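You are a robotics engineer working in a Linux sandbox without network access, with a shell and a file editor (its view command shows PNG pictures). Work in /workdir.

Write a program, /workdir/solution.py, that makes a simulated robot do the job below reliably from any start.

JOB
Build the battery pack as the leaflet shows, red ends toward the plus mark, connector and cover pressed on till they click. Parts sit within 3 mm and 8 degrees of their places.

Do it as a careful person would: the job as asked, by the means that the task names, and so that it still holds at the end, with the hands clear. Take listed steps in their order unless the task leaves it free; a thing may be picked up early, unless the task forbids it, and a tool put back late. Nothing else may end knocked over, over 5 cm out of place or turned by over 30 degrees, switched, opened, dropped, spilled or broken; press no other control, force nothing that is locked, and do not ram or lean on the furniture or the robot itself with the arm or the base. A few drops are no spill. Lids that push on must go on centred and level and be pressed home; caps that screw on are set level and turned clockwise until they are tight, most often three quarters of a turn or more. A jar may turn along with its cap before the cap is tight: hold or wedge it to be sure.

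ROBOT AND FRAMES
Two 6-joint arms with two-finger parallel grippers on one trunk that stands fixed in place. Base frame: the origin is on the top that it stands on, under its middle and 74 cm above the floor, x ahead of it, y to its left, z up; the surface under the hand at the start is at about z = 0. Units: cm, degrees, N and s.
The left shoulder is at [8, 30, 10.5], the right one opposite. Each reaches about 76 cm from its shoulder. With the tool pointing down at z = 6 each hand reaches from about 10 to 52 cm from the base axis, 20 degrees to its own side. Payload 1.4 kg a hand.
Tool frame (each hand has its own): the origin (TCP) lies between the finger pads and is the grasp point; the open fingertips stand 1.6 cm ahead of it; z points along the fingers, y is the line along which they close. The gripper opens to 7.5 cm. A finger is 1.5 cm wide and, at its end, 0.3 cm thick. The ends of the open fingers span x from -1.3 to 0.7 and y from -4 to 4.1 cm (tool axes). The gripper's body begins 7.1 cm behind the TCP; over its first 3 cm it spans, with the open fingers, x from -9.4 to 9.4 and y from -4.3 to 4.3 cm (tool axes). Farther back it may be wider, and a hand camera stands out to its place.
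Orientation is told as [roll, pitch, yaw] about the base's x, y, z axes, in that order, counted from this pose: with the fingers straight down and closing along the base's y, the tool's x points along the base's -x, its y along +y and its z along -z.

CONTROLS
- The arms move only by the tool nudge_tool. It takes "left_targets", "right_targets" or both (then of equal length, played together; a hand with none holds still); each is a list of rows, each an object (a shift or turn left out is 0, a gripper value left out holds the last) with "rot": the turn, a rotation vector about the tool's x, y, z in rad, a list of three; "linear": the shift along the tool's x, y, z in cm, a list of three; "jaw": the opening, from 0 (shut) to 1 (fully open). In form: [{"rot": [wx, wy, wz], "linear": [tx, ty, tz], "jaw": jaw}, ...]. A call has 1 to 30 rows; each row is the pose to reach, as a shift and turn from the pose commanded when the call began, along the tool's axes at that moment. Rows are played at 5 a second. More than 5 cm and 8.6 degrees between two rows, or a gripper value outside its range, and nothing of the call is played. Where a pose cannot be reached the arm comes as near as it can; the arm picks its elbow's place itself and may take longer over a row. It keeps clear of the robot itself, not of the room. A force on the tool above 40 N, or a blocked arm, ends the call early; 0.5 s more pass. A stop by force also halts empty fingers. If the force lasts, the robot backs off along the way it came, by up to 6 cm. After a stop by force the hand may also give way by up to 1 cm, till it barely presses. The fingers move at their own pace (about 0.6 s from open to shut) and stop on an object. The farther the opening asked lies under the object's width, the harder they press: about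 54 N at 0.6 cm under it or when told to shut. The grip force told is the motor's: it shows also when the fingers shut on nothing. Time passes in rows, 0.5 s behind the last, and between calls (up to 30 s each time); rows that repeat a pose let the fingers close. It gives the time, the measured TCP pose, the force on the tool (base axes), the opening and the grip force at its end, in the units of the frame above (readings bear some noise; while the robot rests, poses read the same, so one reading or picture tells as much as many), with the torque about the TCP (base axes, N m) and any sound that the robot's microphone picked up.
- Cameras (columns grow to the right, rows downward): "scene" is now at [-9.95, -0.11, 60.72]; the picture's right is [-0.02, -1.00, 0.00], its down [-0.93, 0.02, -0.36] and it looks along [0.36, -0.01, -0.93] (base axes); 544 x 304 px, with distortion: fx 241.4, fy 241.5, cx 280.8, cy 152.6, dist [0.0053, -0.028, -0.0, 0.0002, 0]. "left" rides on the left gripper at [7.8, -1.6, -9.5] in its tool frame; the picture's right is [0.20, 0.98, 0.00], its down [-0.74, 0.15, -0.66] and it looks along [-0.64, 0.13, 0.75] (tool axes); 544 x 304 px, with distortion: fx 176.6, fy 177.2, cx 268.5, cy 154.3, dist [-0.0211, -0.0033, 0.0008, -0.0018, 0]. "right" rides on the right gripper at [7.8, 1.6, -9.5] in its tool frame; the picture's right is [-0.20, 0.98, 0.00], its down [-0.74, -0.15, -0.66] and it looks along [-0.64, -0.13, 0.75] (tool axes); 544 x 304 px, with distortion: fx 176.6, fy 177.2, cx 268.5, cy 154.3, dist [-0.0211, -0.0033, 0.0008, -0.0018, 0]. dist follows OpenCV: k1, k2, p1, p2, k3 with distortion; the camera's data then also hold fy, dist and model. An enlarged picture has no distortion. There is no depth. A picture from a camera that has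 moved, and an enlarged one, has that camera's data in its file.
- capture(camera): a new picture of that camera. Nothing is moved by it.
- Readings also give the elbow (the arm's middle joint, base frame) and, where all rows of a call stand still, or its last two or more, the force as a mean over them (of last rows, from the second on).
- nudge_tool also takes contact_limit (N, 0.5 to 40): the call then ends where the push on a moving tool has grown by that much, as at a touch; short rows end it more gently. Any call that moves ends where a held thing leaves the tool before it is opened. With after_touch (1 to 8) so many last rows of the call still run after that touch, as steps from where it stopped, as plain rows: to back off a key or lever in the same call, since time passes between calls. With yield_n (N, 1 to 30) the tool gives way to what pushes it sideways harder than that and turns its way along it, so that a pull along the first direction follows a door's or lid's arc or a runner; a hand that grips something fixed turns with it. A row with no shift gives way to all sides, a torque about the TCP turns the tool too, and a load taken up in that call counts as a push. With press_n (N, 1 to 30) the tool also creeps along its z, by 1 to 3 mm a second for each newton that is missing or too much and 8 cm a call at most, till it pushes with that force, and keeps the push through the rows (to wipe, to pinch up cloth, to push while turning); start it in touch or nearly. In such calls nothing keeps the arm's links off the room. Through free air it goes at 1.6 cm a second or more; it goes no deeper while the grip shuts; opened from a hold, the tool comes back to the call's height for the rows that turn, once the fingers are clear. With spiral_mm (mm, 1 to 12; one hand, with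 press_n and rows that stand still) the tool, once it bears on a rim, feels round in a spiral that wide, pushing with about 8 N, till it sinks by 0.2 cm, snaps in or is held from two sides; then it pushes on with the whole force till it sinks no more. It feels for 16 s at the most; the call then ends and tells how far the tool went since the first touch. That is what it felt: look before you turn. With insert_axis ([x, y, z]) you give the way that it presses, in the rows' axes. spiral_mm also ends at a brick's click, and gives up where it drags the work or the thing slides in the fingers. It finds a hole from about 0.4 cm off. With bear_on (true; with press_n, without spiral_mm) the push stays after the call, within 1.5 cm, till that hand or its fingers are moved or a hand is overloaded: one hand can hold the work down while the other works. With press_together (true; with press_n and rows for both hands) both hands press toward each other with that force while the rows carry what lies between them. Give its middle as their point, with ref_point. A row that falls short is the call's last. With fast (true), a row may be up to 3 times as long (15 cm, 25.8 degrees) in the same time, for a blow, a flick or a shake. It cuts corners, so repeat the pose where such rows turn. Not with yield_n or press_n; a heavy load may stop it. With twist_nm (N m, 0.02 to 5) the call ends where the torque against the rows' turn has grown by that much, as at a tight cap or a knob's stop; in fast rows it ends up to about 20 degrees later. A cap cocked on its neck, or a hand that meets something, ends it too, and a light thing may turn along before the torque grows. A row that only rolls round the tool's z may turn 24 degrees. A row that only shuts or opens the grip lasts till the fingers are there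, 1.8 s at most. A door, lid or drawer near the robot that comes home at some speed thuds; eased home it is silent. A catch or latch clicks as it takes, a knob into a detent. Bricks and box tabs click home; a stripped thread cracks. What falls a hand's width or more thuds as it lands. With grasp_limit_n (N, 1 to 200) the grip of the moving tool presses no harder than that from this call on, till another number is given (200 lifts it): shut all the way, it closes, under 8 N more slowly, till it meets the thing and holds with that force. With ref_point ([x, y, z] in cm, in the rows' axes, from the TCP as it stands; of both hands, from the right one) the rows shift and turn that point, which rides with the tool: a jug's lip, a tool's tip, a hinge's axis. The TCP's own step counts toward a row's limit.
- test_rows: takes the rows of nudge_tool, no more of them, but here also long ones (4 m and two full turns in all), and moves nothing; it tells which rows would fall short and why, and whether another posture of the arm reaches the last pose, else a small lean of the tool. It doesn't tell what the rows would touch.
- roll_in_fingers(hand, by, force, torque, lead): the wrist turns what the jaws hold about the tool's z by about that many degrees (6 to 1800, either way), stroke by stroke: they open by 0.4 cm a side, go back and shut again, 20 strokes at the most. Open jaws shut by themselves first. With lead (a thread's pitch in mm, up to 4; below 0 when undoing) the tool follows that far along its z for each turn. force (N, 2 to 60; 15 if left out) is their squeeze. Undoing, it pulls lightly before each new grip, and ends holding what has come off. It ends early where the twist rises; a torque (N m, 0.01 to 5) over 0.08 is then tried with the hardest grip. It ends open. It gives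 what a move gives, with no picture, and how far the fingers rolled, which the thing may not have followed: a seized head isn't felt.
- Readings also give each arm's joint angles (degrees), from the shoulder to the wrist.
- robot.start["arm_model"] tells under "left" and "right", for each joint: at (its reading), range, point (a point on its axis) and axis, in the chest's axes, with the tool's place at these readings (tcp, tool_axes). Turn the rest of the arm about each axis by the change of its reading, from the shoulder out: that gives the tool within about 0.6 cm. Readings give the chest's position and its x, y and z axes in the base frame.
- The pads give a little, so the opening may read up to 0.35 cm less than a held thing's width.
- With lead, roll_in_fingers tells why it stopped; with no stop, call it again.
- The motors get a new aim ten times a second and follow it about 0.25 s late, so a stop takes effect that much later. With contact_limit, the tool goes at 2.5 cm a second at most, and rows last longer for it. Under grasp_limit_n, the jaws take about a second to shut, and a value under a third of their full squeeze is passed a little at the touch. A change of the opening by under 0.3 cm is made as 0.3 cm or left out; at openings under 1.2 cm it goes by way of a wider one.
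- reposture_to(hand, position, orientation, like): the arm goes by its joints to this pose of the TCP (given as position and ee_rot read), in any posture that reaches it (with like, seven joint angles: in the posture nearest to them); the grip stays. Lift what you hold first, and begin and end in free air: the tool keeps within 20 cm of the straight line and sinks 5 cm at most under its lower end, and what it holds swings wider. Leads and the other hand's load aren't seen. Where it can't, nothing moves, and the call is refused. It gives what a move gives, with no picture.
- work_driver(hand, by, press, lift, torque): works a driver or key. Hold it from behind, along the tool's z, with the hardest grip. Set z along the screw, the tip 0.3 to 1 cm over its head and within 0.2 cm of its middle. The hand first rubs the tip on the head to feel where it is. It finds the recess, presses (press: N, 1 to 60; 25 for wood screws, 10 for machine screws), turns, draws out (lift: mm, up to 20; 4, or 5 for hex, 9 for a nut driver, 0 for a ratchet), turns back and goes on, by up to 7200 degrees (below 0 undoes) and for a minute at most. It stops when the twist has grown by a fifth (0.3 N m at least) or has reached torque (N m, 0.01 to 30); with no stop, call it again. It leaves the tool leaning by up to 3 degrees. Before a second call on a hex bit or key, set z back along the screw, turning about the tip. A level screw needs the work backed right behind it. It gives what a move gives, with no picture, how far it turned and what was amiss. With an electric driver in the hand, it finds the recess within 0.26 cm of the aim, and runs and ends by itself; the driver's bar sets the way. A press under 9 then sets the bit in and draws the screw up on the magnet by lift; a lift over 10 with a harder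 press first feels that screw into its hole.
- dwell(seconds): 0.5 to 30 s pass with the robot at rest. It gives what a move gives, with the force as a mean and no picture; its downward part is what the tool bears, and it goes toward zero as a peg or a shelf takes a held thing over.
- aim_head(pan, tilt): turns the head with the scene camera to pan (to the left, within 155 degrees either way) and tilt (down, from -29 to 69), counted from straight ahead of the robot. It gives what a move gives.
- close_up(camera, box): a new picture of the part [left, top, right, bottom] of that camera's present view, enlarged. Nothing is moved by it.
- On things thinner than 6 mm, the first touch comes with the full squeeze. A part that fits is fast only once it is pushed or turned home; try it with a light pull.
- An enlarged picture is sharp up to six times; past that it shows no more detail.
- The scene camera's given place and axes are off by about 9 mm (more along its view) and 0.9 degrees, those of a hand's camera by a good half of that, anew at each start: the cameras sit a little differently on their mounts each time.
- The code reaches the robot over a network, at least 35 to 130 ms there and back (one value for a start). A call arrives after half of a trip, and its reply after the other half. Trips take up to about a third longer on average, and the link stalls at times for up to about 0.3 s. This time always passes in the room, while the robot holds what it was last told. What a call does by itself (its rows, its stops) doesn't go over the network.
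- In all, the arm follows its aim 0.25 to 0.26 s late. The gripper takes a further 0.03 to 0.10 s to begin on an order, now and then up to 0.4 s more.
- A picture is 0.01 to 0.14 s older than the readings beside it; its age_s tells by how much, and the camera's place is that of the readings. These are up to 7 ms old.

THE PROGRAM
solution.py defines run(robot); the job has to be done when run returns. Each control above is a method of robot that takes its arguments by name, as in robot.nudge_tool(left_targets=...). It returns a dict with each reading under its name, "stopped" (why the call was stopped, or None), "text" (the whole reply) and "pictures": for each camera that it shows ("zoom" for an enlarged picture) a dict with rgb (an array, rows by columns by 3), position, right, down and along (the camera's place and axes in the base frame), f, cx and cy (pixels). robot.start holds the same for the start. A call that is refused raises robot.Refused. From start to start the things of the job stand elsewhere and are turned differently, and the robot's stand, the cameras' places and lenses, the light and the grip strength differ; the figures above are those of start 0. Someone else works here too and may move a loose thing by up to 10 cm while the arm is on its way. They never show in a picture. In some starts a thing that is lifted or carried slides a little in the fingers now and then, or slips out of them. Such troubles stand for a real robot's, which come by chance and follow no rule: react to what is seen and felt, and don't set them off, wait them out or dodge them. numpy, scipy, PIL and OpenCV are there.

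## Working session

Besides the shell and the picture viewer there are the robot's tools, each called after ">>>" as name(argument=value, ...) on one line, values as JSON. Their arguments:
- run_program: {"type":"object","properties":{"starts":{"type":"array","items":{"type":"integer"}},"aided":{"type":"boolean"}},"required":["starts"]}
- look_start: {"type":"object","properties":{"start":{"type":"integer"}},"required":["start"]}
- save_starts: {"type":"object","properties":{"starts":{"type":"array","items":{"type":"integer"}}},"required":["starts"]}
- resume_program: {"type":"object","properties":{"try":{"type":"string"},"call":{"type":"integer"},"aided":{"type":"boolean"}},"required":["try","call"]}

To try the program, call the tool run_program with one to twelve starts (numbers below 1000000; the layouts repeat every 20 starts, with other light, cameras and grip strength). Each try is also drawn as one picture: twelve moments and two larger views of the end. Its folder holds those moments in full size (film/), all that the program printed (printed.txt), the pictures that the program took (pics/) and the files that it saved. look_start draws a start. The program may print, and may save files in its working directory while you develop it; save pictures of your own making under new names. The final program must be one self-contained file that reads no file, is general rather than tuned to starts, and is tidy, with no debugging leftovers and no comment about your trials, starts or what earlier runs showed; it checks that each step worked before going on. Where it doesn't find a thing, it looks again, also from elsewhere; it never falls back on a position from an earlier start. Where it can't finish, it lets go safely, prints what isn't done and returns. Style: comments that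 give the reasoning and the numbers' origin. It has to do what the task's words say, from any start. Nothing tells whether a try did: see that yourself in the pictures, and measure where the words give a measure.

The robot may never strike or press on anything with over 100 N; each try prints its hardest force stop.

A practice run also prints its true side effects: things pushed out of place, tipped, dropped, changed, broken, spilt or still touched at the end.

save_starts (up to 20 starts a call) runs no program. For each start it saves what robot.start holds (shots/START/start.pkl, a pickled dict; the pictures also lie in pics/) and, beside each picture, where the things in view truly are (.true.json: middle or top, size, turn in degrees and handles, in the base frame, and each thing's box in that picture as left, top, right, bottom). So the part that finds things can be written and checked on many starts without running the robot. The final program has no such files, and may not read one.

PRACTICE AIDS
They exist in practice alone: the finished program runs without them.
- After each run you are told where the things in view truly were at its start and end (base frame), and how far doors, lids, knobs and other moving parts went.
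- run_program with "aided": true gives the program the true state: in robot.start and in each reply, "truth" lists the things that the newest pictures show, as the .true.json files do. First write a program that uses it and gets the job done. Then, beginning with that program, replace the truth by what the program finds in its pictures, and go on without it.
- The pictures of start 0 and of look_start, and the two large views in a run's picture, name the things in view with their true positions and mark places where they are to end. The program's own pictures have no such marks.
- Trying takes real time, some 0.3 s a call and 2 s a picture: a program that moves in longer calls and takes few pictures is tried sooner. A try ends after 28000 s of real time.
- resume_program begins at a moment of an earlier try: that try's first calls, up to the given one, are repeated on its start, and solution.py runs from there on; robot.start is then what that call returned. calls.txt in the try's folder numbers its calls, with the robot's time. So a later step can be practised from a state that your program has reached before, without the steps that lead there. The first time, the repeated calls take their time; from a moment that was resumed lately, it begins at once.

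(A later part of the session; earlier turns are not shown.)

```bash
cd /workdir; cat dev/src/40_job.py
```

```text
# ------------------------------------------------------------------------------- parts

SAFE = 4.6          # what travels stays this high; the pack reaches to 3.3
# Where a part is tried, along and across its seat; the lead-ins catch 0.12 to each side.
TAPS = [(0, 0), (-.14, 0), (.14, 0), (0, .16), (0, -.16), (-.28, 0), (.28, 0),
        (-.14, .16), (.14, -.16), (-.14, -.16), (.14, .16)]
TABLE_GRID = np.moveaxis(np.mgrid[-30:16, -40:41, :1][..., 0], 0, -1).astype(float)
HALF_TURN = turn(180 * Z)


class Kind:
    """A sort of part: how to know it, hold it and set it in.

    depth: how far the fingertips reach down its sides. slides: places for them along it,
    toward the camera, the best first. entry: the height that its foot has to clear.
    proud: felt to stay higher than this over its seat, it has caught on a wall.
    """

    def __init__(self, name, shape, key, depth, slides, entry, proud, keyed=False):
        self.name, self.shape, self.key, self.entry, self.proud = name, shape, key, entry, proud
        self.turns = [HERE] if keyed else [HERE, HALF_TURN]
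        self.width, self.halo = shape.size[1], Shape([centred(shape.size + .4, WHITE)])
        self.opening = min(self.width + 2.2, FULL_GAP - .3)        # clear of lugs and cradles
        grasps, costs = [], []
        for end, (rank, slide), lean in itertools.product(
                (HERE, HALF_TURN), enumerate(slides), (0, 8, -8, 16, -16, 25, -25, 34, -34)):
            # Leaning about the closing line gains reach; the tip's lower corner keeps its depth.
            height = shape.high[2] - depth + np.ptp(TIP_X) / 2 * abs(np.sin(np.radians(lean)))
            grasps.append(end @ frame((slide, 0, height), np.diag([1, -1, -1]))
                          @ turn(lean * Y) @ frame((-np.mean(TIP_X), 0, -TIP)))
            costs.append(.5 * rank + (lean / 14) ** 2)
        self.grasps, self.costs = np.array(grasps), np.array(costs)

    def raised(self, poses, height=SAFE):
        """The poses with the part's foot at a height."""
        foot = carry(poses, self.shape.box)[..., 2].min(-1)
        return shifted(poses, np.maximum(height - foot, 0)[..., None] * Z)


class Part:
    def __init__(self, kind, pose):
        self.kind, self.pose = kind, pose


BOARD = Kind("board", board_shape(), GREEN, .72, (0, 2.4, -2.4, 4.5, -4.5), RIM, .5)
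PLATES = {name: Kind(f"{name} plate", plate_shape(colour), colour, .72, (0, .6, -.6), RIM, .5)
          for name, colour in (("blue", BLUE), ("white", WHITE), ("red", RED))}
CELL = Kind("cell", cell_shape(), TEAL, 1.22, (0, .8, -.8), FLOOR + 1.8, .85, keyed=True)
CONNECTOR = Kind("connector", connector_shape(), YELLOW, .7, (0, .5, -.5), SOCKET_RIM, .4)
COVER = Kind("cover", cover_shape(), RED, .85, (0, 2, 4, -2, 6), FLOOR + 1.8, .6, keyed=True)

# The leaflet's steps, each with its parts and their seats. The plus mark is at -y.
TO_PLUS = turn(-90 * Z)
STEPS = [
    [Part(BOARD, frame((BOARD_X, 0, FLOOR + .9)) @ TO_PLUS)],
    [Part(PLATES[name], frame((-.365, PLATE_PITCH * place, FLOOR + .9)))
     for name, place in (("blue", 1.5), ("white", .5), ("white", -.5), ("red", -1.5))],
    [Part(CELL, frame((RIB_X + CHANNEL_PITCH * x, PLATE_PITCH * y, FLOOR + .9)) @ TO_PLUS)
     for x in (.5, -.5) for y in (1, 0, -1)],
    [Part(CONNECTOR, frame((0, SOCKET_Y, FLOOR + .8)))],
    [Part(COVER, frame((0, 0, RIM + .6)) @ TO_PLUS)],
]


def things(parts):
    return [(part.kind.shape, part.pose) for part in parts]


def around(shape, pose, margin):
    return carry(pose, shape.box + margin * np.sign(shape.box))


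# --------------------------------------------------------------------------------- job

class Job:
    def __init__(self, robot):
        self.rig = Rig(robot)
        self.open = [seat for step in STEPS for seat in step]
        self.loose, self.built = [], []
        self.pads, self.leaflets = [], []
        self.clearings = None       # the bare table round each point of TABLE_GRID
        self.busy = None
        self.head_mount = None      # from the head camera's read pose to its true one
        self.failures = []          # arms and hand poses that have gone wrong
        self.phantoms = []          # parts that a close look didn't find where they seemed to be

    def others(self, *but):
        """Everything on the table that is known."""
        return [(JIG, HERE), *self.pads, *things(p for p in self.loose + self.built if p not in but)]

    @property
    def tall(self):
        return [*self.leaflets, (ROBOT, self.rig.base)]

    # -- looking

    def find_jig(self, view):
        """Fixes the frame on the jig, and learns the head camera's mount from it."""
        search, told = Search(view, [TABLE_TOP]), view.pose
        search.hide([arm.limbs for arm in self.rig.arms])
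        found = search.find(JIG, JIG_BLUE, lambda p: norm(p, axis=1) < 75)
        if not found or found[0][1] < .6:
            raise Trouble("the jig isn't to be seen")
        fit = Fit(JIG, found[0][0], [view], [], (.7, .7, 1, .03, .03, 1.5), reaches=(14, 6, 2.5))
        # The camera's own place is the less sure one: the jig stands on the table.
        sight = fit.pose[:3, 3] - view.eye
        self.rig.base = inv(shifted(fit.pose, -sight * fit.pose[2, 3] / sight[2]))
        view.pose = inv(fit.pose) @ told
        self.head_mount = inv(self.rig.base @ told) @ view.pose
        self.pads, self.leaflets = list(search.pads()), list(search.leaflets())

    def survey(self):
        """Looks over the table with the head's camera."""
        self.park()
        self.rig.call("aim_head", pan=0, tilt=60)
        view = self.rig.look("scene", zoom=2.85)
        if self.head_mount is None:
            self.find_jig(view)
        else:
            view.pose = view.pose @ self.head_mount
        self.loose = []
        self.clearings = self.collect(view, [arm.limbs for arm in self.rig.arms]).clearings(TABLE_GRID)

    def identify(self, search, kind, region, others):
        """Parts of a kind in a view, the surest first. Their merit is the share of colour
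        times the share of edges that fit: true ones reach 0.27, look-alikes 0.23."""
        found = []
        # Shade can hide a white plate's end, so plates are also tried farther along.
        slides = (0, 1, -1, 2, -2) if kind.key == WHITE else (0,)
        spread = (.3, .3, .3, .03, 1.5, 2) if kind is COVER else (.2, .2, .003, .03, .2, 3)
        for pose, share in search.find(kind.shape, kind.key, region)[:9]:
            reach = max(search.view.f / norm(pose[:3, 3] - search.view.eye) / 2, 5)
            fit = max((Fit(kind.shape, guess, [search.view], others, spread, guess, (reach, 4, 2.5))
                       for guess in pose @ frame(np.outer(slides, X))), key=lambda fit: fit.quality)
            found.append((share * fit.quality, Part(kind, fit.pose)))
        note("   identify", kind.name, [(round(float(m), 2), *p.pose[:2, 3].round(1).tolist()) for m, p in found])
        return sorted(found, key=lambda f: -f[0])

    def collect(self, view, hidden):
        """Adds the parts that are still wanted and that a view shows."""
        search = Search(view, [TABLE_TOP, *self.pads])
        search.hide([*hidden, (JIG, HERE), *self.tall, *things(self.built)])
        # Large parts first: their red and white is then not taken for a plate's.
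        for kind in (COVER, CELL, BOARD, CONNECTOR, *PLATES.values()):
            search.hide([(p.kind.halo, p.pose) for p in self.loose])
            count = sum(p.kind is kind for p in self.open) - sum(p.kind is kind for p in self.loose)
            if count > 0:
                self.loose += [
                    part for merit, part in self.identify(search, kind, self.near_work, self.others())
                    if merit > .24 + .2 * sum(p.kind is kind and norm(between(p.pose, part.pose)[:3]) < 3
                                              for p in self.phantoms)][:count]
        return search

    def comb(self, kind):
        """Looks for a part with the hands' cameras, from all round each arm's foot."""
        for arm, swing in itertools.product(self.rig.arms, (130, 90, 50, 10, -30)):
            self.take_turn(arm)
            self.swing(arm, np.r_[swing, DRAWN_IN[1], 0])
            self.collect(arm.look(zoom=1.9), [arm.fingers, *[a.limbs for a in self.rig.arms if a is not arm]])
            if any(part.kind is kind for part in self.loose):
                return
        raise Trouble(f"no {kind.name} is to be seen")

    def near_work(self, points):
        return (norm(points, axis=1) < 46) & (carry(inv(self.rig.base), points)[:, 0] > -8)

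    def calibrate(self, arm):
        """Finds where the hand's camera sits, from the fingers in its picture."""
        for gap, spread, reaches in ((7., (.4, .4, .3, .5, .5, .5), (40, 16, 6, 3)),
                                     (1.5, (.1, .1, .05, .1, .1, .1), (8, 3))):
            arm.set_gap(gap)
            shape, hand = arm.fingers
            view = arm.look(carry(hand, np.array(list(itertools.product(
                (-3, 1.5), (-gap / 2 - 2, gap / 2 + 2), (-3, 2.5))))), 2.3)
            fit = Fit(shape, hand, [view], self.others(), spread, frame(hand[:3, 3]), reaches)
            if fit.quality < .3:
                raise Trouble("the fingers aren't to be made out")
            arm.mount = inv(fit.pose) @ view.pose

    def sight_jig(self, arm, view):
        """Learns from a view of the jig where the hand truly is."""
        for spread, reaches in (((.3, .3, .3, 1, 1, 1), (16, 6, 3)), ((.05,) * 3 + (.3,) * 3, (2.5,))):
            hand = view.pose @ inv(arm.mount)
            held = [(arm.load.kind.shape, hand @ arm.grip)] if arm.load else []
            fit = Fit(JIG, HERE, [view], [(arm.fingers[0], hand), *held, *self.others()[1:]],
                      spread, frame(hand[:3, 3]), reaches)
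            view.pose = inv(fit.pose) @ view.pose
        if fit.quality < .25:
            raise Trouble("the jig isn't to be made out")
        arm.learn(view.pose @ inv(arm.mount))

    def meet_jig(self, arm):
        """An arm's first looks at the jig, from three postures, teach it its errors."""
        stands = np.array([frame((x, y, 10)) @ turn(yaw * Z) @ turn((180 + lean) * Y)
                           for x, y, yaw, lean in itertools.product(
                               (-12, -4, 0), (-9, 0, 9), range(-90, 91, 30), (0, -15, -30))])
        cameras = stands @ arm.mount
        cost = np.array([angle(c[:3, 2], -c[:3, 3]) for c in cameras]) / 10
        # The black fingers are measured at the first stand, clear of the black case and cover.
        eyes, tips = cameras[:, None, :3, 3], carry(stands, np.array([(0, 0, TIP), (-3, 0, -2)]))
        ground = eyes + (tips - eyes) * eyes[..., 2:] / (eyes - tips)[..., 2:]
        dark = [(JIG, HERE), *things(p for p in self.loose if p.kind is COVER)]
        shaded = np.min([shape.clearance(pose, ground).min(1) for shape, pose in dark], 0) < 4
        for first in (True, False, False):
            _, joints, room = arm.solve(stands)
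            best = np.argmin(cost + 100 * (room < 6) + 20 * first * shaded)
            self.travel(arm, stands[best])
            if first:
                self.calibrate(arm)
                view = arm.look()
                found = Search(view, [TABLE_TOP]).find(JIG, JIG_BLUE, lambda p: norm(p, axis=1) < 20)
                if not found:
                    raise Trouble("the hand's camera doesn't see the jig")
                view = arm.rig.look(arm.side, inv(found[0][0]) @ view.pose, around(JIG, HERE, 1), 1.8)
                view.pose = inv(Fit(JIG, HERE, [view], [], (.4, .4, .6, 3, 3, 2),
                                    reaches=(24, 10, 4)).pose) @ view.pose
            else:
                view = arm.look(around(JIG, HERE, 0), 1.8)
            self.sight_jig(arm, view)
            cost += 6 * np.exp(-(norm(joints - joints[best], axis=1) / 50) ** 2)
        arm.met_jig = True

    def sight_part(self, arm, part, view):
        """Finds a loose part's pose anew in a view of the hand's camera."""
        kind, before = part.kind, part.pose
        search = Search(view, [TABLE_TOP, *self.pads])
        search.hide([arm.fingers])
        found = self.identify(search, kind, lambda p: kind.shape.clearance(before, p) < 2,
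                              [arm.fingers, *self.others(part)])
        if not found or found[0][0] < .2:
            self.phantoms.append(part)
            raise Trouble(f"the {kind.name} isn't where it was")
        part.pose = max((found[0][1].pose @ t for t in kind.turns), key=lambda p: p[:3, 0] @ before[:3, 0])
        if norm(between(before, part.pose) / (2.5, 2.5, 2.5, 15, 15, 15)) > 1:
            raise Trouble(f"the {kind.name} has been moved")

    def sight_load(self, arm, view, spread):
        """Finds how the held part sits, within a spread about the fingertips."""
        kind, pose = arm.load.kind, arm.hand @ arm.grip
        pivot = frame(carry(arm.hand, (TIP - .3) * Z), pose[:3, :3])
        fit = Fit(kind.shape, pose, [view], [arm.fingers, *self.others()], spread, pivot, (10, 4, 2.5))
        if fit.quality < .1:
            raise Trouble(f"the {kind.name} isn't to be made out in the fingers")
        return inv(arm.hand) @ fit.pose

    def look_at_load(self, arm):
        """One picture of the held part's near half and of what lies round it."""
        half = min(arm.load.kind.shape.size[0] / 2, 5.5)
        return arm.look(carry(arm.hand, np.array([(half + 1, 0, 2), (-1, 0, 2)])), 2.)

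    # -- planning

    def efforts(self, arm, kind, poses, obstacles, grasps=None):
        """What each grasp costs at each pose; without end where it can't be had."""
        grasps = kind.grasps if grasps is None else grasps
        hands = (poses[:, None] @ grasps).reshape(-1, 4, 4)
        above = (kind.raised(poses)[:, None] @ grasps).reshape(-1, 4, 4)
        readings, joints, room = arm.solve(np.vstack([hands, above]))
        room = room.reshape(2, -1).min(0)
        cost = np.where(room > 3, np.maximum(10 - room, 0) / 4, np.inf)
        # With the elbow bent by over 135 degrees the gripper comes close to its own arm.
        cost += np.maximum(joints[:len(hands), 2] - 135, 0) / 2
        for failed, hand in self.failures:
            if failed is arm:
                cost += 5 * np.exp(-np.sum((between(hands, hand) / (3, 3, 3, 25, 25, 25)) ** 2, 1))
        able = np.flatnonzero(np.isfinite(cost))
        fingers, body = hand_points(kind.opening)
        for at, points, keep, group in (
                (hands, fingers, .4, [*obstacles, *self.leaflets]),
                (hands, body, 1.5, [*obstacles, *self.leaflets, TABLE_TOP]),
                (readings, np.vstack([fingers, body]), 1., [(ROBOT, HERE)])):
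            points = carry(at[able], points)
            clear = np.min([shape.clearance(pose, points, 1.5).min(1) for shape, pose in group], 0)
            cost[able] += np.where(clear > keep - 1, 12 * np.maximum(keep - clear, 0), np.inf)
        return cost.reshape(len(poses), -1)
< truncated lines 278-283 >
...self.efforts(arm, kind, poses, obstacles) for poses, obstacles in groups])

        return np.stack([side(arm, starts)[:, None] + side(arm, ends) + kind.costs + .3 * (arm is not self.busy)
                         for arm in self.rig.arms], 2)

    def clear_places(self, part):
        """Poses in which a part could stand on the bare table, the nearest to the jig first."""
        shape = part.kind.shape
        # The fingers want 2 cm round it; the table counts as clear along its middle line.
        line = np.linspace(-.5, .5, 7)[:, None] * shape.size[0] * X
        spots = TABLE_GRID[::3, ::3][self.clearings[::3, ::3] > 2 + shape.size[1] / 2]
        poses = (frame(spots - shape.low[2] * Z)[:, None] @ turn(np.arange(0, 360, 45)[:, None] * Z)).reshape(-1, 4, 4)
        cells = np.round(carry(poses, line) - TABLE_GRID[0, 0]).astype(int)
        room = self.clearings[tuple(np.clip(cells[..., i], 0, n - 1) for i, n in enumerate(self.clearings.shape))]
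        known = np.min([s.clearance(p, carry(poses, line), 5).min(1) for s, p in self.others(part)], 0)
        poses = poses[np.minimum(room.min(1), known) > 2 + shape.size[1] / 2]
        return poses[np.argsort(norm(poses[:, :2, 3], axis=1), kind="stable")][:400]

    def plan(self, seats):
        """The arm, the part, the grasp, the seat and the pose to go on with. Parts of a kind
        are shared out among their seats so that as many as can go straight in. Where none
        can, the seat is None and the pose a place on the table from which the part can."""
        kind = seats[0].kind
        seats = [seat for seat in seats if seat.kind is kind]
        parts = [part for part in self.loose if part.kind is kind]
        goals = np.array([seat.pose @ t for seat in seats for t in kind.turns])
        starts = [(part.pose[None], self.others(part)) for part in parts]
        cost = self.routes(kind, starts, [(goals, [])])
        cost = cost.reshape(len(parts), len(seats), len(kind.turns), *cost.shape[2:])
        least = np.minimum(cost.min((2, 3, 4)), 1e3)
        p, s = min(zip(*linear_sum_assignment(least)), key=lambda pair: least[pair])
        if least[p, s] > 10:
            places = [(self.clear_places(parts[p]), self.others(parts[p]))]
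            onward = self.routes(kind, places, [(goals, [])]).min((1, 2, 3), initial=np.inf)
            detour = self.routes(kind, starts, places) + onward[:, None, None]
            if detour.min(initial=np.inf) + 6 < min(least[p, s], 1e3):
                p, place, a, g = np.unravel_index(detour.argmin(), detour.shape)
                return self.rig.arms[a], parts[p], kind.grasps[g], None, places[0][0][place]
        if least[p, s] == 1e3:
            raise Trouble(f"no grasp brings the {kind.name} to its seat")
        t, a, g = np.unravel_index(cost[p, s].argmin(), cost[p, s].shape)
        return self.rig.arms[a], parts[p], kind.grasps[g], seats[s], seats[s].pose @ kind.turns[t]

    # -- moving

    def swing(self, arm, end, gap=None):
        """Takes the arm to joint angles: straight, or drawn in to pass what stands tall."""
        start = arm.joints
        points = np.vstack(hand_points(arm.gap))
        if arm.load:
            points = np.vstack([points, carry(arm.grip, arm.load.kind.shape.box)])
        routes = []
        for share, via in ((0, 0), (.5, 0), (1, 0), (1, 1)):
            stops = np.array([start, start, end, end])
            stops[1:3, 1:5] += share * (DRAWN_IN[via] - stops[1:3, 1:5])
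            joints = np.vstack([np.linspace(a, b, int(norm(b - a) / 5) + 2)[1:]
                                for a, b in zip(stops, stops[1:]) if norm(b - a) > 0] + [end])
            swept = carry(arm.hands_at(joints), points)
            lowest = swept[..., 2].min(1)
            lift = np.maximum(min(SAFE, lowest[-1]) - lowest, 0)
            clear = min(shape.clearance(pose, swept + lift[:, None, None] * Z).min()
                        for shape, pose in self.tall)
            routes.append((min(clear, 2.5) - .1 * share, shifted(arm.linkage.forward(joints)[0], lift[:, None] * Z)))
        poses = max(routes, key=lambda route: route[0])[1]
        if not arm.play(list(poses), gap):
            raise Trouble("the arm was stopped on its way")

    def take_turn(self, arm):
        """One arm works at a time, while the other is parked."""
        if self.busy not in (None, arm):
            self.park()
        self.busy = arm

    def travel(self, arm, hand, gap=None):
        self.take_turn(arm)
        _, (end,), (room,) = arm.solve(hand[None])
        if room < 0:
            raise Trouble("a pose is out of reach")
        self.swing(arm, end, gap)

    def park(self):
        for arm in self.rig.arms:
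            if norm(arm.joints - PARKED) > 10:
                self.swing(arm, PARKED)
        self.busy = None

    def rise(self, arm):
        """Lifts the hand and its load to the height for travelling."""
        points = hand_points(arm.gap)[0]
        if arm.load:
            points = carry(arm.grip, arm.load.kind.shape.box)
        arm.shift(max(SAFE + .2 - carry(arm.hand, points)[:, 2].min(), 0) * Z, longest=(1.2, 8))

    def step_aside(self, arm, kind, hand):
        """Thin parts are looked at from 4 cm beside the hand's pose, where their faces show."""
        aside = frame(np.sign(arm.mount[1, 3]) * 4 * (kind is not COVER) * Y)
        stands = hand @ np.array([aside, inv(aside), HERE])
        self.travel(arm, stands[np.argmax(arm.solve(stands)[2] > 1)], kind.opening)

    def sound(self, arm, height):
        """Sets the fingertips lightly on the ground; tells how far over that height it is.
        The hand is never 0.9 cm off, so then it has met something else."""
        def over():
            return carry(arm.hand, hand_points(arm.gap)[0])[:, 2].min() - height

        arm.shift(-(over() + .7) * Z, longest=(.4, 8))
        arm.relax()
        note("   sound", round(over(), 2))
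        return over() * (over() < .9)

    def pick(self, arm, part, grasp):
        kind = part.kind
        self.step_aside(arm, kind, kind.raised(part.pose) @ grasp)
        view = arm.look(around(kind.shape, part.pose, 1), 2 if kind.shape.size[0] > 10 else 2.6)
        self.sight_part(arm, part, view)
        over = kind.shape.high[2] - carry(grasp, TIP * Z)[2] + .5
        self.travel(arm, kind.raised(part.pose) @ grasp)
        arm.trim(shifted(part.pose @ grasp, over * Z), .1)
        if kind is not COVER:
            sight = part.pose[:3, 3] - view.eye
            part.pose = shifted(part.pose, sight / sight[2] * self.sound(arm, carry(part.pose, kind.shape.box)[:, 2].min()))
        arm.trim(part.pose @ grasp, .07)
        self.take_hold(arm, part)
        self.loose.remove(part)
        arm.grip = self.sight_load(arm, self.look_at_load(arm), (.15, .04, .003, .03, .03, .3))
        self.rise(arm)

    def take_hold(self, arm, part):
        kind = part.kind
        arm.set_gap(0)
        if not arm.grips(kind.width):
            arm.set_gap(kind.opening)
            raise Trouble(f"the fingers didn't close on the {kind.name}")
        # The pads square the part up and centre it.
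        grip = inv(arm.hand) @ part.pose
        square = Rotation.align_vectors([Y * np.sign(grip[1, 1])], [grip[:3, 1]])[0].as_matrix()
        arm.load, arm.grip = part, frame(grip[:3, 3] * (1, 0, 1), square @ grip[:3, :3])

    def line_up(self, arm, pose):
        """Brings the held part just over its seat, till the camera finds it within 0.8 mm."""
        kind = arm.load.kind
        goal = kind.raised(pose, kind.entry + .45)
        self.travel(arm, kind.raised(pose) @ inv(arm.grip))
        for attempt in range(4):
            view = self.look_at_load(arm)
            self.sight_jig(arm, view)
            self.sight_load(arm, view, (.3, .002, .3, .02, 3, .02))
            arm.grip = self.sight_load(arm, view, (.2, .002, .003, .02, .02, .02))
            miss = carry(arm.hand @ arm.grip, kind.shape.box) - carry(goal, kind.shape.box)
            foot = np.abs(miss[kind.shape.box[:, 2] < 0]).max(0)
            note("   miss", foot)
            if attempt and foot[:2].max() < .15 and foot[2] < .3:
                return
            arm.trim(goal @ inv(arm.grip))

    def work_in(self, arm, pose):
        """Lowers the held part into its seat; true if it has gone in.

        The soft arm gives about 5 N for each centimetre that the command lies beyond what it
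        touches. A part that bears on a wall jams when it is dragged, so it is lifted and
        set on again a little aside.
        """
        kind = arm.load.kind
        depth = min(kind.entry - carry(pose, kind.shape.box)[:, 2].min(), 1.8)
        away = -unit(np.cross(np.cross(Z, arm.hand[:3, 0]), Z))
        # Glare lengthens the part's near end, so it seems 0.06 cm nearer the camera than it
        # is. A plate's far wall has no lead-in, so plates keep 0.05 toward the near one.
        aim = shifted(pose, -.06 * away * (kind is not COVER) - .05 * X * (kind in PLATES.values()))
        highest = 0
        for along, across in TAPS:
            tried = shifted(aim, along * away + across * np.cross(Z, away))
            arm.trim(kind.raised(tried, kind.entry + .45) @ inv(arm.grip), .04)
            down = (arm.hand @ arm.grip)[2, 3] - pose[2, 3] + max(.9 - depth, 0)
            arm.shift(-down * Z, longest=(.25, 8))
            if kind is not CELL:        # a small circle helps it down the lead-ins
                arm.play([shifted(arm.commanded, (.4 * np.cos(a) * (i < 8), .4 * np.sin(a) * (i < 8), -.06 * i))
                          for i, a in enumerate(np.arange(9) * np.pi / 4)])
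            arm.relax()
            miss = between(pose, arm.hand @ arm.grip)
            note("left", miss, along, across)
            # Feeling a wall's top higher than it is shows that the part hangs lower than thought.
            if norm(miss[:2]) < .6 and miss[2] - max(highest - depth - .1, 0) < kind.proud:
                return True
            highest = max(highest, miss[2])
            arm.shift((depth + .6 - miss[2]) * Z)
        return False

    def inspect(self, arm, part, hand):
        """Looks at a part just let go at its seat; true if it sits there."""
        pose = part.pose
        self.rise(arm)
        self.step_aside(arm, part.kind, shifted(hand, 3 * Z))
        view = arm.look(around(part.kind.shape, pose, 0), 2.)
        self.sight_jig(arm, view)
        fit = Fit(part.kind.shape, pose, [view], [arm.fingers, *self.others(part)],
                  (.051, .003, .3, .03, 2, .03), pose, (16, 6, 3))
        note("seated", part.kind.name, between(pose, fit.pose).round(2))
        part.pose = fit.pose
        # Catches hold a part 0.1 to 0.2 cm high till it is pressed.
        return fit.step[2] < (.36 if part.kind in (CELL, CONNECTOR, COVER) else .2)

    def place(self, arm, seat, pose):
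        part, kind = arm.load, arm.load.kind
        for attempt in range(3):
            self.line_up(arm, pose)
            self.rig.latched = False
            if not self.work_in(arm, pose):
                break
            arm.set_gap(kind.width + (.35 if kind is CELL else .6))
            hand, arm.load, part.pose = arm.hand, None, pose
            self.built.append(part)
            try:
                seated = self.inspect(arm, part, hand)
                if seated and kind in (CONNECTOR, COVER):
                    seated = self.press_home(arm, part, hand)
            finally:
                self.built.remove(part)
            if seated:
                part.pose = pose
                self.built.append(part)
                self.open.remove(seat)
                return
            self.travel(arm, shifted(hand, 3 * Z), kind.width + (.35 if kind is CELL else 1))
            arm.trim(hand, .07)
            self.take_hold(arm, part)
            self.rise(arm)
        raise Trouble(f"the {kind.name} doesn't go into its seat")

    def press_home(self, arm, part, hand):
        """Presses on the part's middle with the shut fingertips; true once its catch is heard.
        Through a grip, the bending wrist would prise it up again."""
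        top = carry(part.pose, part.kind.shape.high * Z)
        hand = shifted(hand, top - carry(hand, np.array([np.mean(TIP_X), 0, TIP])))
        self.travel(arm, shifted(hand, 2.5 * Z), 0)
        arm.trim(shifted(hand, .8 * Z), .1)
        for _ in range(16):
            # Catches take at 24 N at the most; the robot stops itself at 40 N.
            if self.rig.latched or arm.reading("wrist_force")[2] > 35:
                break
            arm.shift(-.7 * Z, longest=(.25, 8))
            note("   press", between(hand, arm.hand), arm.reading("wrist_force"))
        arm.relax()
        self.rise(arm)
        return self.rig.latched

    def set_down(self, arm, pose):
        """Stands the held part on the table and lets it go."""
        part = arm.load
        self.travel(arm, part.kind.raised(pose) @ inv(arm.grip))
        arm.trim(shifted(pose, .7 * Z) @ inv(arm.grip), .2)
        arm.shift(-1.6 * Z, longest=(.25, 8))
        arm.relax()
        arm.set_gap(part.kind.opening)
        part.pose, arm.load = pose, None
        self.loose.append(part)
        self.rise(arm)

    def free_hands(self):
        """Gets the hands up and empty, whatever has gone wrong."""
        for arm in self.rig.arms:
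            if arm.load and not arm.grips(arm.load.kind.width):
                arm.load = None
            self.rise(arm)
            if arm.load:
                places = self.clear_places(arm.load)
                cost = self.efforts(arm, arm.load.kind, places, self.others(), inv(arm.grip)[None])
                self.set_down(arm, places[cost.argmin()])

    def advance(self):
        """Brings one more part to its seat, or nearer to it."""
        seats = next(seats for step in STEPS if (seats := [seat for seat in step if seat in self.open]))
        if not any(part.kind is seats[0].kind for part in self.loose):
            self.comb(seats[0].kind)
        arm, part, grasp, seat, pose = self.plan(seats)
        try:
            self.pick(arm, part, grasp)
        except Trouble:
            self.failures.append((arm, part.pose @ grasp))
            raise
        if seat:
            self.place(arm, seat, pose)
        else:
            self.set_down(arm, pose)

    def build(self):
        troubles, fresh = 0, bool(self.loose)
        while self.open and troubles < 6:
            try:
                if not fresh:
                    self.free_hands()
                    self.survey()
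                    fresh = True
                for arm in self.rig.arms:
                    if not arm.met_jig:
                        self.meet_jig(arm)
                self.advance()
            except Trouble as trouble:
                note("TROUBLE", trouble)
                print(trouble)
                troubles, fresh = troubles + 1, False
        self.free_hands()
        self.park()


def run(robot):
    Job(robot).build()
```

```bash
cd /workdir; cat dev/src/00_head.py dev/src/25_search.py; sed -n 272,286p dev/src/40_job.py; cat dev/state.py
```

```text
"""Builds the battery pack: board, four contact plates, six cells, connector, cover.

The seats leave about half a millimetre of play and the arms are read some millimetres
wrong, so nothing is placed by the readings alone. Shape models of the jig and the parts
are fitted to the edges in enlarged pictures; the hand camera then tells where the held
part stands over its seat, and the arm is corrected until both agree.

All poses are 4 x 4 matrices in the jig's frame: origin on the table under the middle of
the case, z up, y along the case toward the minus mark. Units: cm, degrees, N.
"""
import functools
import itertools
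import re

import cv2
import numpy as np
from scipy.optimize import linear_sum_assignment
from scipy.spatial import ConvexHull
from scipy.spatial.transform import Rotation

X, Y, Z = np.eye(3)
HERE = np.eye(4)
inv = np.linalg.inv
norm = np.linalg.norm


class Trouble(Exception):
    """A step didn't come out as it should."""


# ---------------------------------------------------------------------------- geometry

def frame(at=(0, 0, 0), axes=np.eye(3)):
    """The pose (or stack of poses) with this origin and these axes as columns."""
    pose = np.tile(np.eye(4), np.broadcast_shapes(np.shape(at)[:-1], np.shape(axes)[:-2]) + (1, 1))
    pose[..., :3, :3], pose[..., :3, 3] = axes, at
    return pose


def turn(vector):
    """The pose that turns by this rotation vector."""
    return frame(axes=Rotation.from_rotvec(np.radians(vector)).as_matrix())


def carry(pose, points):
    """Points of a pose's frame, told in the frame around it."""
    if pose.ndim == 3:
        return points @ pose[:, :3, :3].transpose(0, 2, 1) + pose[:, None, :3, 3]
    return points @ pose[:3, :3].T + pose[:3, 3]


def shifted(pose, by):
    """The pose moved by a vector of the frame around it."""
    return frame(by) @ pose


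def displaced(step, pivot):
    """The motion that shifts by step[:3] and turns by step[3:], in and about a pivot pose."""
    return pivot @ frame(step[:3]) @ turn(step[3:]) @ inv(pivot)


def between(a, b):
    """Shift and turn, in the outer frame's axes, that bring pose a to pose b."""
    turning = Rotation.from_matrix((b @ inv(a))[..., :3, :3]).as_rotvec(degrees=True)
    return np.concatenate([b[..., :3, 3] - a[..., :3, 3], turning], -1)


def moved(pose, step):
    """The pose shifted and turned (about its own origin) in the outer frame's axes."""
    step = np.asarray(step, float)
    return frame(pose[..., :3, 3] + step[..., :3], (turn(step[..., 3:]) @ pose)[..., :3, :3])


def unit(v):
    return v / np.maximum(norm(v, axis=-1, keepdims=True), 1e-9)


def angle(a, b):
    return np.degrees(np.arccos(np.clip(unit(a) @ unit(b), -1, 1)))



# ------------------------------------------------------------------- searching pictures

def ramp(value, nought, one):
    return np.clip((value - nought) / (one - nought), 0, 1)


class Search:
    """Finds things in a view by their colours, wherever they rest on the supports."""

    def __init__(self, view, supports):
        self.view, self.supports, self.maps = view, supports, {}
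        self.open = (view.image.max(2) > 0).astype(np.float32)
        image = cv2.GaussianBlur(view.image, (0, 0), .7)
        self.tint = chroma(image)
        # The light falls off in shadows and toward the picture's rim, so brightness is taken
        # from the table and the mats nearby. In blue they are alike and white stands out most.
        small = cv2.resize(image, None, fx=1 / 8, fy=1 / 8, interpolation=cv2.INTER_AREA)
        ground = np.min([norm(chroma(small) - chroma(np.array(c)), axis=2) for c in (TABLE, PINK)], 0)
        bare = ((ground < .06) & (small[..., 2] > .55)).astype(np.float32)
        sums = [cv2.GaussianBlur(a, (0, 0), view.f / 100) + 1e-3 for a in (bare * small[..., 2], bare)]
        self.bright = image[..., 2] / cv2.resize(sums[0] / sums[1], tuple(view.size))

    def hide(self, things):
        """Leaves out the parts of the picture that known things cover."""
        for shape, pose in things:
            for solid in shape.bulk:
                pixels = self.view.project(carry(pose, solid.corners))
                if np.abs(pixels).max() < 1e4:      # all of it is in front of the camera
                    cv2.fillConvexPoly(self.open, cv2.convexHull(np.round(pixels).astype(np.int32)), 0)

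    def likeness(self, colour):
        """From 0 to 1 for each pixel. Thin things mix with their ground, so half the
        colour's strength is enough where the hue is right."""
        if colour not in self.maps:
            wanted = chroma(np.array(colour, np.float32))
            if norm(wanted) > .2:
                share = self.tint @ wanted / (wanted @ wanted)
                aside = self.tint @ (wanted[::-1] * (1, -1)) / (wanted @ wanted)
                alike = ramp(share, .25, .55) * np.exp(-(aside / np.maximum(share, .25) / .35) ** 2)
            else:
                shade = (.62, .48) if colour[1] < .5 else (1.08, 1.18)
                alike = ramp(norm(self.tint - wanted, axis=2), .3, .15) * ramp(self.bright, *shade)
            self.maps[colour] = alike.astype(np.float32)
        return self.maps[colour]

    def match(self, colour, points):
        """How like the colour the points look, and whether they can be seen at all."""
        pixels = self.view.project(points).astype(np.float32)
        return [cv2.remap(image, pixels, None, cv2.INTER_LINEAR)
                for image in (self.likeness(colour), self.open)]

    def score(self, shape, key, poses, thinning=1):
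        """For each pose: the area that has its expected colour, less what fails to and
        what spills over the outline; and the same as a share of the whole."""
        points, normals, colours, area = shape.skin
        normals = normals[::thinning] @ poses[:, :3, :3].transpose(0, 2, 1)
        points, colours = carry(poses, points[::thinning]), colours[::thinning]
        facing = np.einsum("nki,ni->nk", normals, unit(self.view.eye - poses[:, :3, 3]))
        right = whole = 1e-6
        for colour in set(map(tuple, colours)) - {STEEL, DARK, OCHRE}:      # mirrors and fine lines
            own = (colours == colour).all(1)
            weight = np.maximum(facing[:, own], 0) * area * thinning
            if colour == WHITE:         # it shows grey but on upward faces
                weight *= normals[:, own, 2] > .7
            alike, seen = self.match(colour, points[:, own])
            right = right + (weight * seen * alike).sum(1)
            whole = whole + (weight * (.3 + .7 * seen)).sum(1)
        # Of two points over each other beside the thing, one lies outside its outline.
        steps = [s for s in itertools.product(np.linspace(-1, 1, 5), repeat=2) if 1 in np.abs(s)]
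        rings = [(shape.low + shape.high) / 2 + np.insert(steps, 2, level, 1) * (shape.size / 2 + (.45, .45, 0))
                 for level in (-1, 1)]
        spill = np.minimum(*[np.multiply(*self.match(key, carry(poses, ring))) for ring in rings])
        share = right / whole - .7 * spill.mean(1)
        return whole * (share - .35), share

    def climb(self, shape, key, pose):
        """The best pose near a rough one, by random steps that take after the best ones."""
        random, free = np.random.default_rng(0), np.eye(6)[[0, 1, 5]]
        length = shape.size[0]
        scatter = np.diag([.2 + length / 8, .2 + min(shape.size[1:]) / 8, 60 / length]) ** 2
        axes = frame(axes=np.c_[pose[:3, 0], np.cross(Z, pose[:3, 0]), Z])
        free[:, :3] = free[:, :3] @ axes[:3, :3].T
        for thinning in (3,) * 7 + (1,) * 3:
            steps = random.multivariate_normal(np.zeros(3), scatter, 48)
            best = steps[np.argsort(-self.score(shape, key, moved(pose, steps @ free), thinning)[0])[:8]]
            pose, scatter = moved(pose, best.mean(0) @ free), .3 * scatter + .7 * best.T @ best / len(best)
        return *np.ravel(self.score(shape, key, pose[None])), pose

    def find(self, shape, key, region):
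        """Upright poses and their shares, the best first. key is the colour that gives the
        thing away; region tells which places are worth a look."""
        random, eye = np.random.default_rng(0), self.view.eye
        pixels = random.permutation(np.argwhere(self.likeness(key) * self.open > .5))[:40000]
        rays = self.view.rays(pixels[:, ::-1].astype(float))
        rays = rays[rays[:, 2] < -.15]
        ground = eye + rays * cast_all(self.supports, eye, rays)[0][:, None]
        worth = region(ground)
        rays, ground = rays[worth], ground[worth]
        if not len(rays):
            return []
        # Each square centimetre that shows the colour gets the same number of guesses.
        _, square, count = np.unique(np.round(ground[:, :2]), axis=0, return_inverse=True,
                                     return_counts=True)
        pick = random.choice(len(rays), int(np.clip(150 * len(count), 3000, 20000)),
                             p=1 / count[square.ravel()] / len(count))
        rays, ground = rays[pick], ground[pick]
        # A guess puts a point of the thing's top on a pixel's ray, at any turn.
        points, normals, colours, _ = shape.skin
        marks = points[(colours == key).all(1) & (normals[:, 2] > .5)]
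        marks = marks[random.integers(len(marks), size=len(pick))]
        height = ground[:, 2] + marks[:, 2] - shape.low[2]
        poses = (frame(eye + rays * ((height - eye[2]) / rays[:, 2])[:, None])
                 @ turn(random.uniform(0, 360, (len(pick), 1)) * Z) @ frame(-marks))
        # It rests on what lies under its middle, which the ray may have passed over.
        under = np.max([np.where(s.clearance(p, poses[:, :3, 3] * (1, 1, 0)) < .01, 2 * p[2, 3], 0)
                        for s, p in self.supports], 0)
        poses = shifted(poses, rays * ((under - ground[:, 2]) / rays[:, 2])[:, None])
        merit = np.concatenate([self.score(shape, key, batch, 7)[1]
                                for batch in np.array_split(poses, len(poses) // 3000 + 1)])
        enough, found, best = max(.15, merit.max() / 2), [], []
        while merit.max() >= enough and len(found) < 24:
            pose = poses[merit.argmax()]
            same = norm(poses[:, :3, 3] - pose[:3, 3], axis=1) < shape.size[0] / 3
            merit[same & (poses[:, :3, 0] @ pose[:3, 0] > .7)] = -1
            found.append(self.climb(shape, key, pose))
        for _, share, pose in sorted(found, key=lambda f: -f[0]):
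            if share > .3 and all(shape.clearance(other, carry(pose, points[::10])).mean() > .5
                                  for other, _ in best):
                best.append((pose, share))
        return sorted(best, key=lambda b: -b[1])

    def patches(self, mask, height, bridged):
        """Outlines of the large areas in a mask, as they would lie at a height."""
        mask = (mask * self.open).astype(np.uint8)
        bridged = int(bridged * self.view.f / norm(self.view.eye))
        for operation, size in ((cv2.MORPH_OPEN, 5), (cv2.MORPH_CLOSE, bridged)):
            mask = cv2.morphologyEx(mask, operation, np.ones((size, size)))
        for contour in cv2.findContours(mask, cv2.RETR_EXTERNAL, cv2.CHAIN_APPROX_NONE)[0]:
            rays = self.view.rays(contour[:, 0].astype(float))
            yield (self.view.eye + rays * (height - self.view.eye[2]) / rays[:, 2:])[:, :2]

    def clearings(self, points):
        """How far each point of a 1 cm grid on the table lies from all that isn't bare table."""
        bare = (norm(self.tint, axis=2) < .07) & (self.bright > .75) & (self.bright < 1.12)
        bare = cv2.erode(cv2.medianBlur((bare * self.open).astype(np.uint8), 3), np.ones((7, 7)))
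        seen = cv2.remap(bare, self.view.project(points).astype(np.float32), None, cv2.INTER_NEAREST)
        return cv2.distanceTransform(np.pad(seen, 1), cv2.DIST_L2, 5)[1:-1, 1:-1]

    def pads(self):
        """The pink mats that parts lie on, as boxes half a centimetre high."""
        for points in self.patches(self.likeness(PINK) > .6, .4, 3):
            middle, size, yaw = cv2.minAreaRect(points.astype(np.float32))
            if min(size) > 2 and max(size) > 8:
                yield Shape([centred((*size, .5), PINK)]), frame((*middle, .25)) @ turn(yaw * Z)

    def leaflets(self):
        """Keep-out wedges for the white boards that stand behind the work. They are 26 cm
        high and lean back by 30 degrees or more; their white begins 0.7 cm off the foot."""
        paper = (np.abs(self.tint[..., 0]) < .1) & (self.tint[..., 1] < -.04) & (self.bright > .85)
        for points in self.patches(paper, 0, 1):
            foot = np.percentile(points[:, 0], 2) - .7
            if foot > JIG.high[0] and np.ptp(points[:, 0]) > 20:
                sides = points[points[:, 0] < foot + 12, 1]
                yield Shape([Solid([(x, y, z) for y in (sides.min() - 6, sides.max() + 6)
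                                    for x, z in ((foot, 0), (foot + 12, 26), (foot + 30, 26), (foot + 30, 0))],
                                   WHITE)]), HERE
                (hands, body, 1.5, [*obstacles, *self.leaflets, TABLE_TOP]),
                (readings, np.vstack([fingers, body]), 1., [(ROBOT, HERE)])):
            points = carry(at[able], points)
            clear = np.min([shape.clearance(pose, points, 1.5).min(1) for shape, pose in group], 0)
            cost[able] += np.where(clear > keep - 1, 12 * np.maximum(keep - clear, 0), np.inf)
        return cost.reshape(len(poses), -1)

    def routes(self, kind, starts, ends):
        """The cost of bringing a part from each start to each end, by arm and grasp. Starts
        and ends are lists of poses with the obstacles round them."""
        def side(arm, groups):
            return np.vstack([self.efforts(arm, kind, poses, obstacles) for poses, obstacles in groups])

        return np.stack([side(arm, starts)[:, None] + side(arm, ends) + kind.costs + .3 * (arm is not self.busy)
                         for arm in self.rig.arms], 2)
"job_at(run, call): a Job restored offline"
exec(open('/workdir/dev/lib.py').read())
KINDS={k.name:k for k in (BOARD,CELL,CONNECTOR,COVER,*PLATES.values())};SEATS=[s for st in STEPS for s in st]
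def job_at(r,n=None):
    S=pickle.load(open(rundir(r)+'/states.pkl','rb'));keys=sorted(k for k in S if k!='start');s=S[keys[0] if n is None else n]
    class R: start=S['start']
    j=Job(R());j.rig.readings.update(s['readings']);j.rig.base=s['base']
    for a,d in zip(j.rig.arms,s['arms']): a.__dict__.update(d)
    j.loose,j.built=([Part(KINDS[n],p) for n,p in s[k]] for k in('loose','built'));j.open=[SEATS[i] for i in s['open']]
    j.pads=[(Shape([Solid(c,PINK)]),p) for c,p in s['pads']];j.leaflets=[(Shape([Solid(c,WHITE)]),p) for c,p in s['leaflets']]
    j.clearings=s.get('clearings');j.head_mount=s.get('head_mount')
    return j
```

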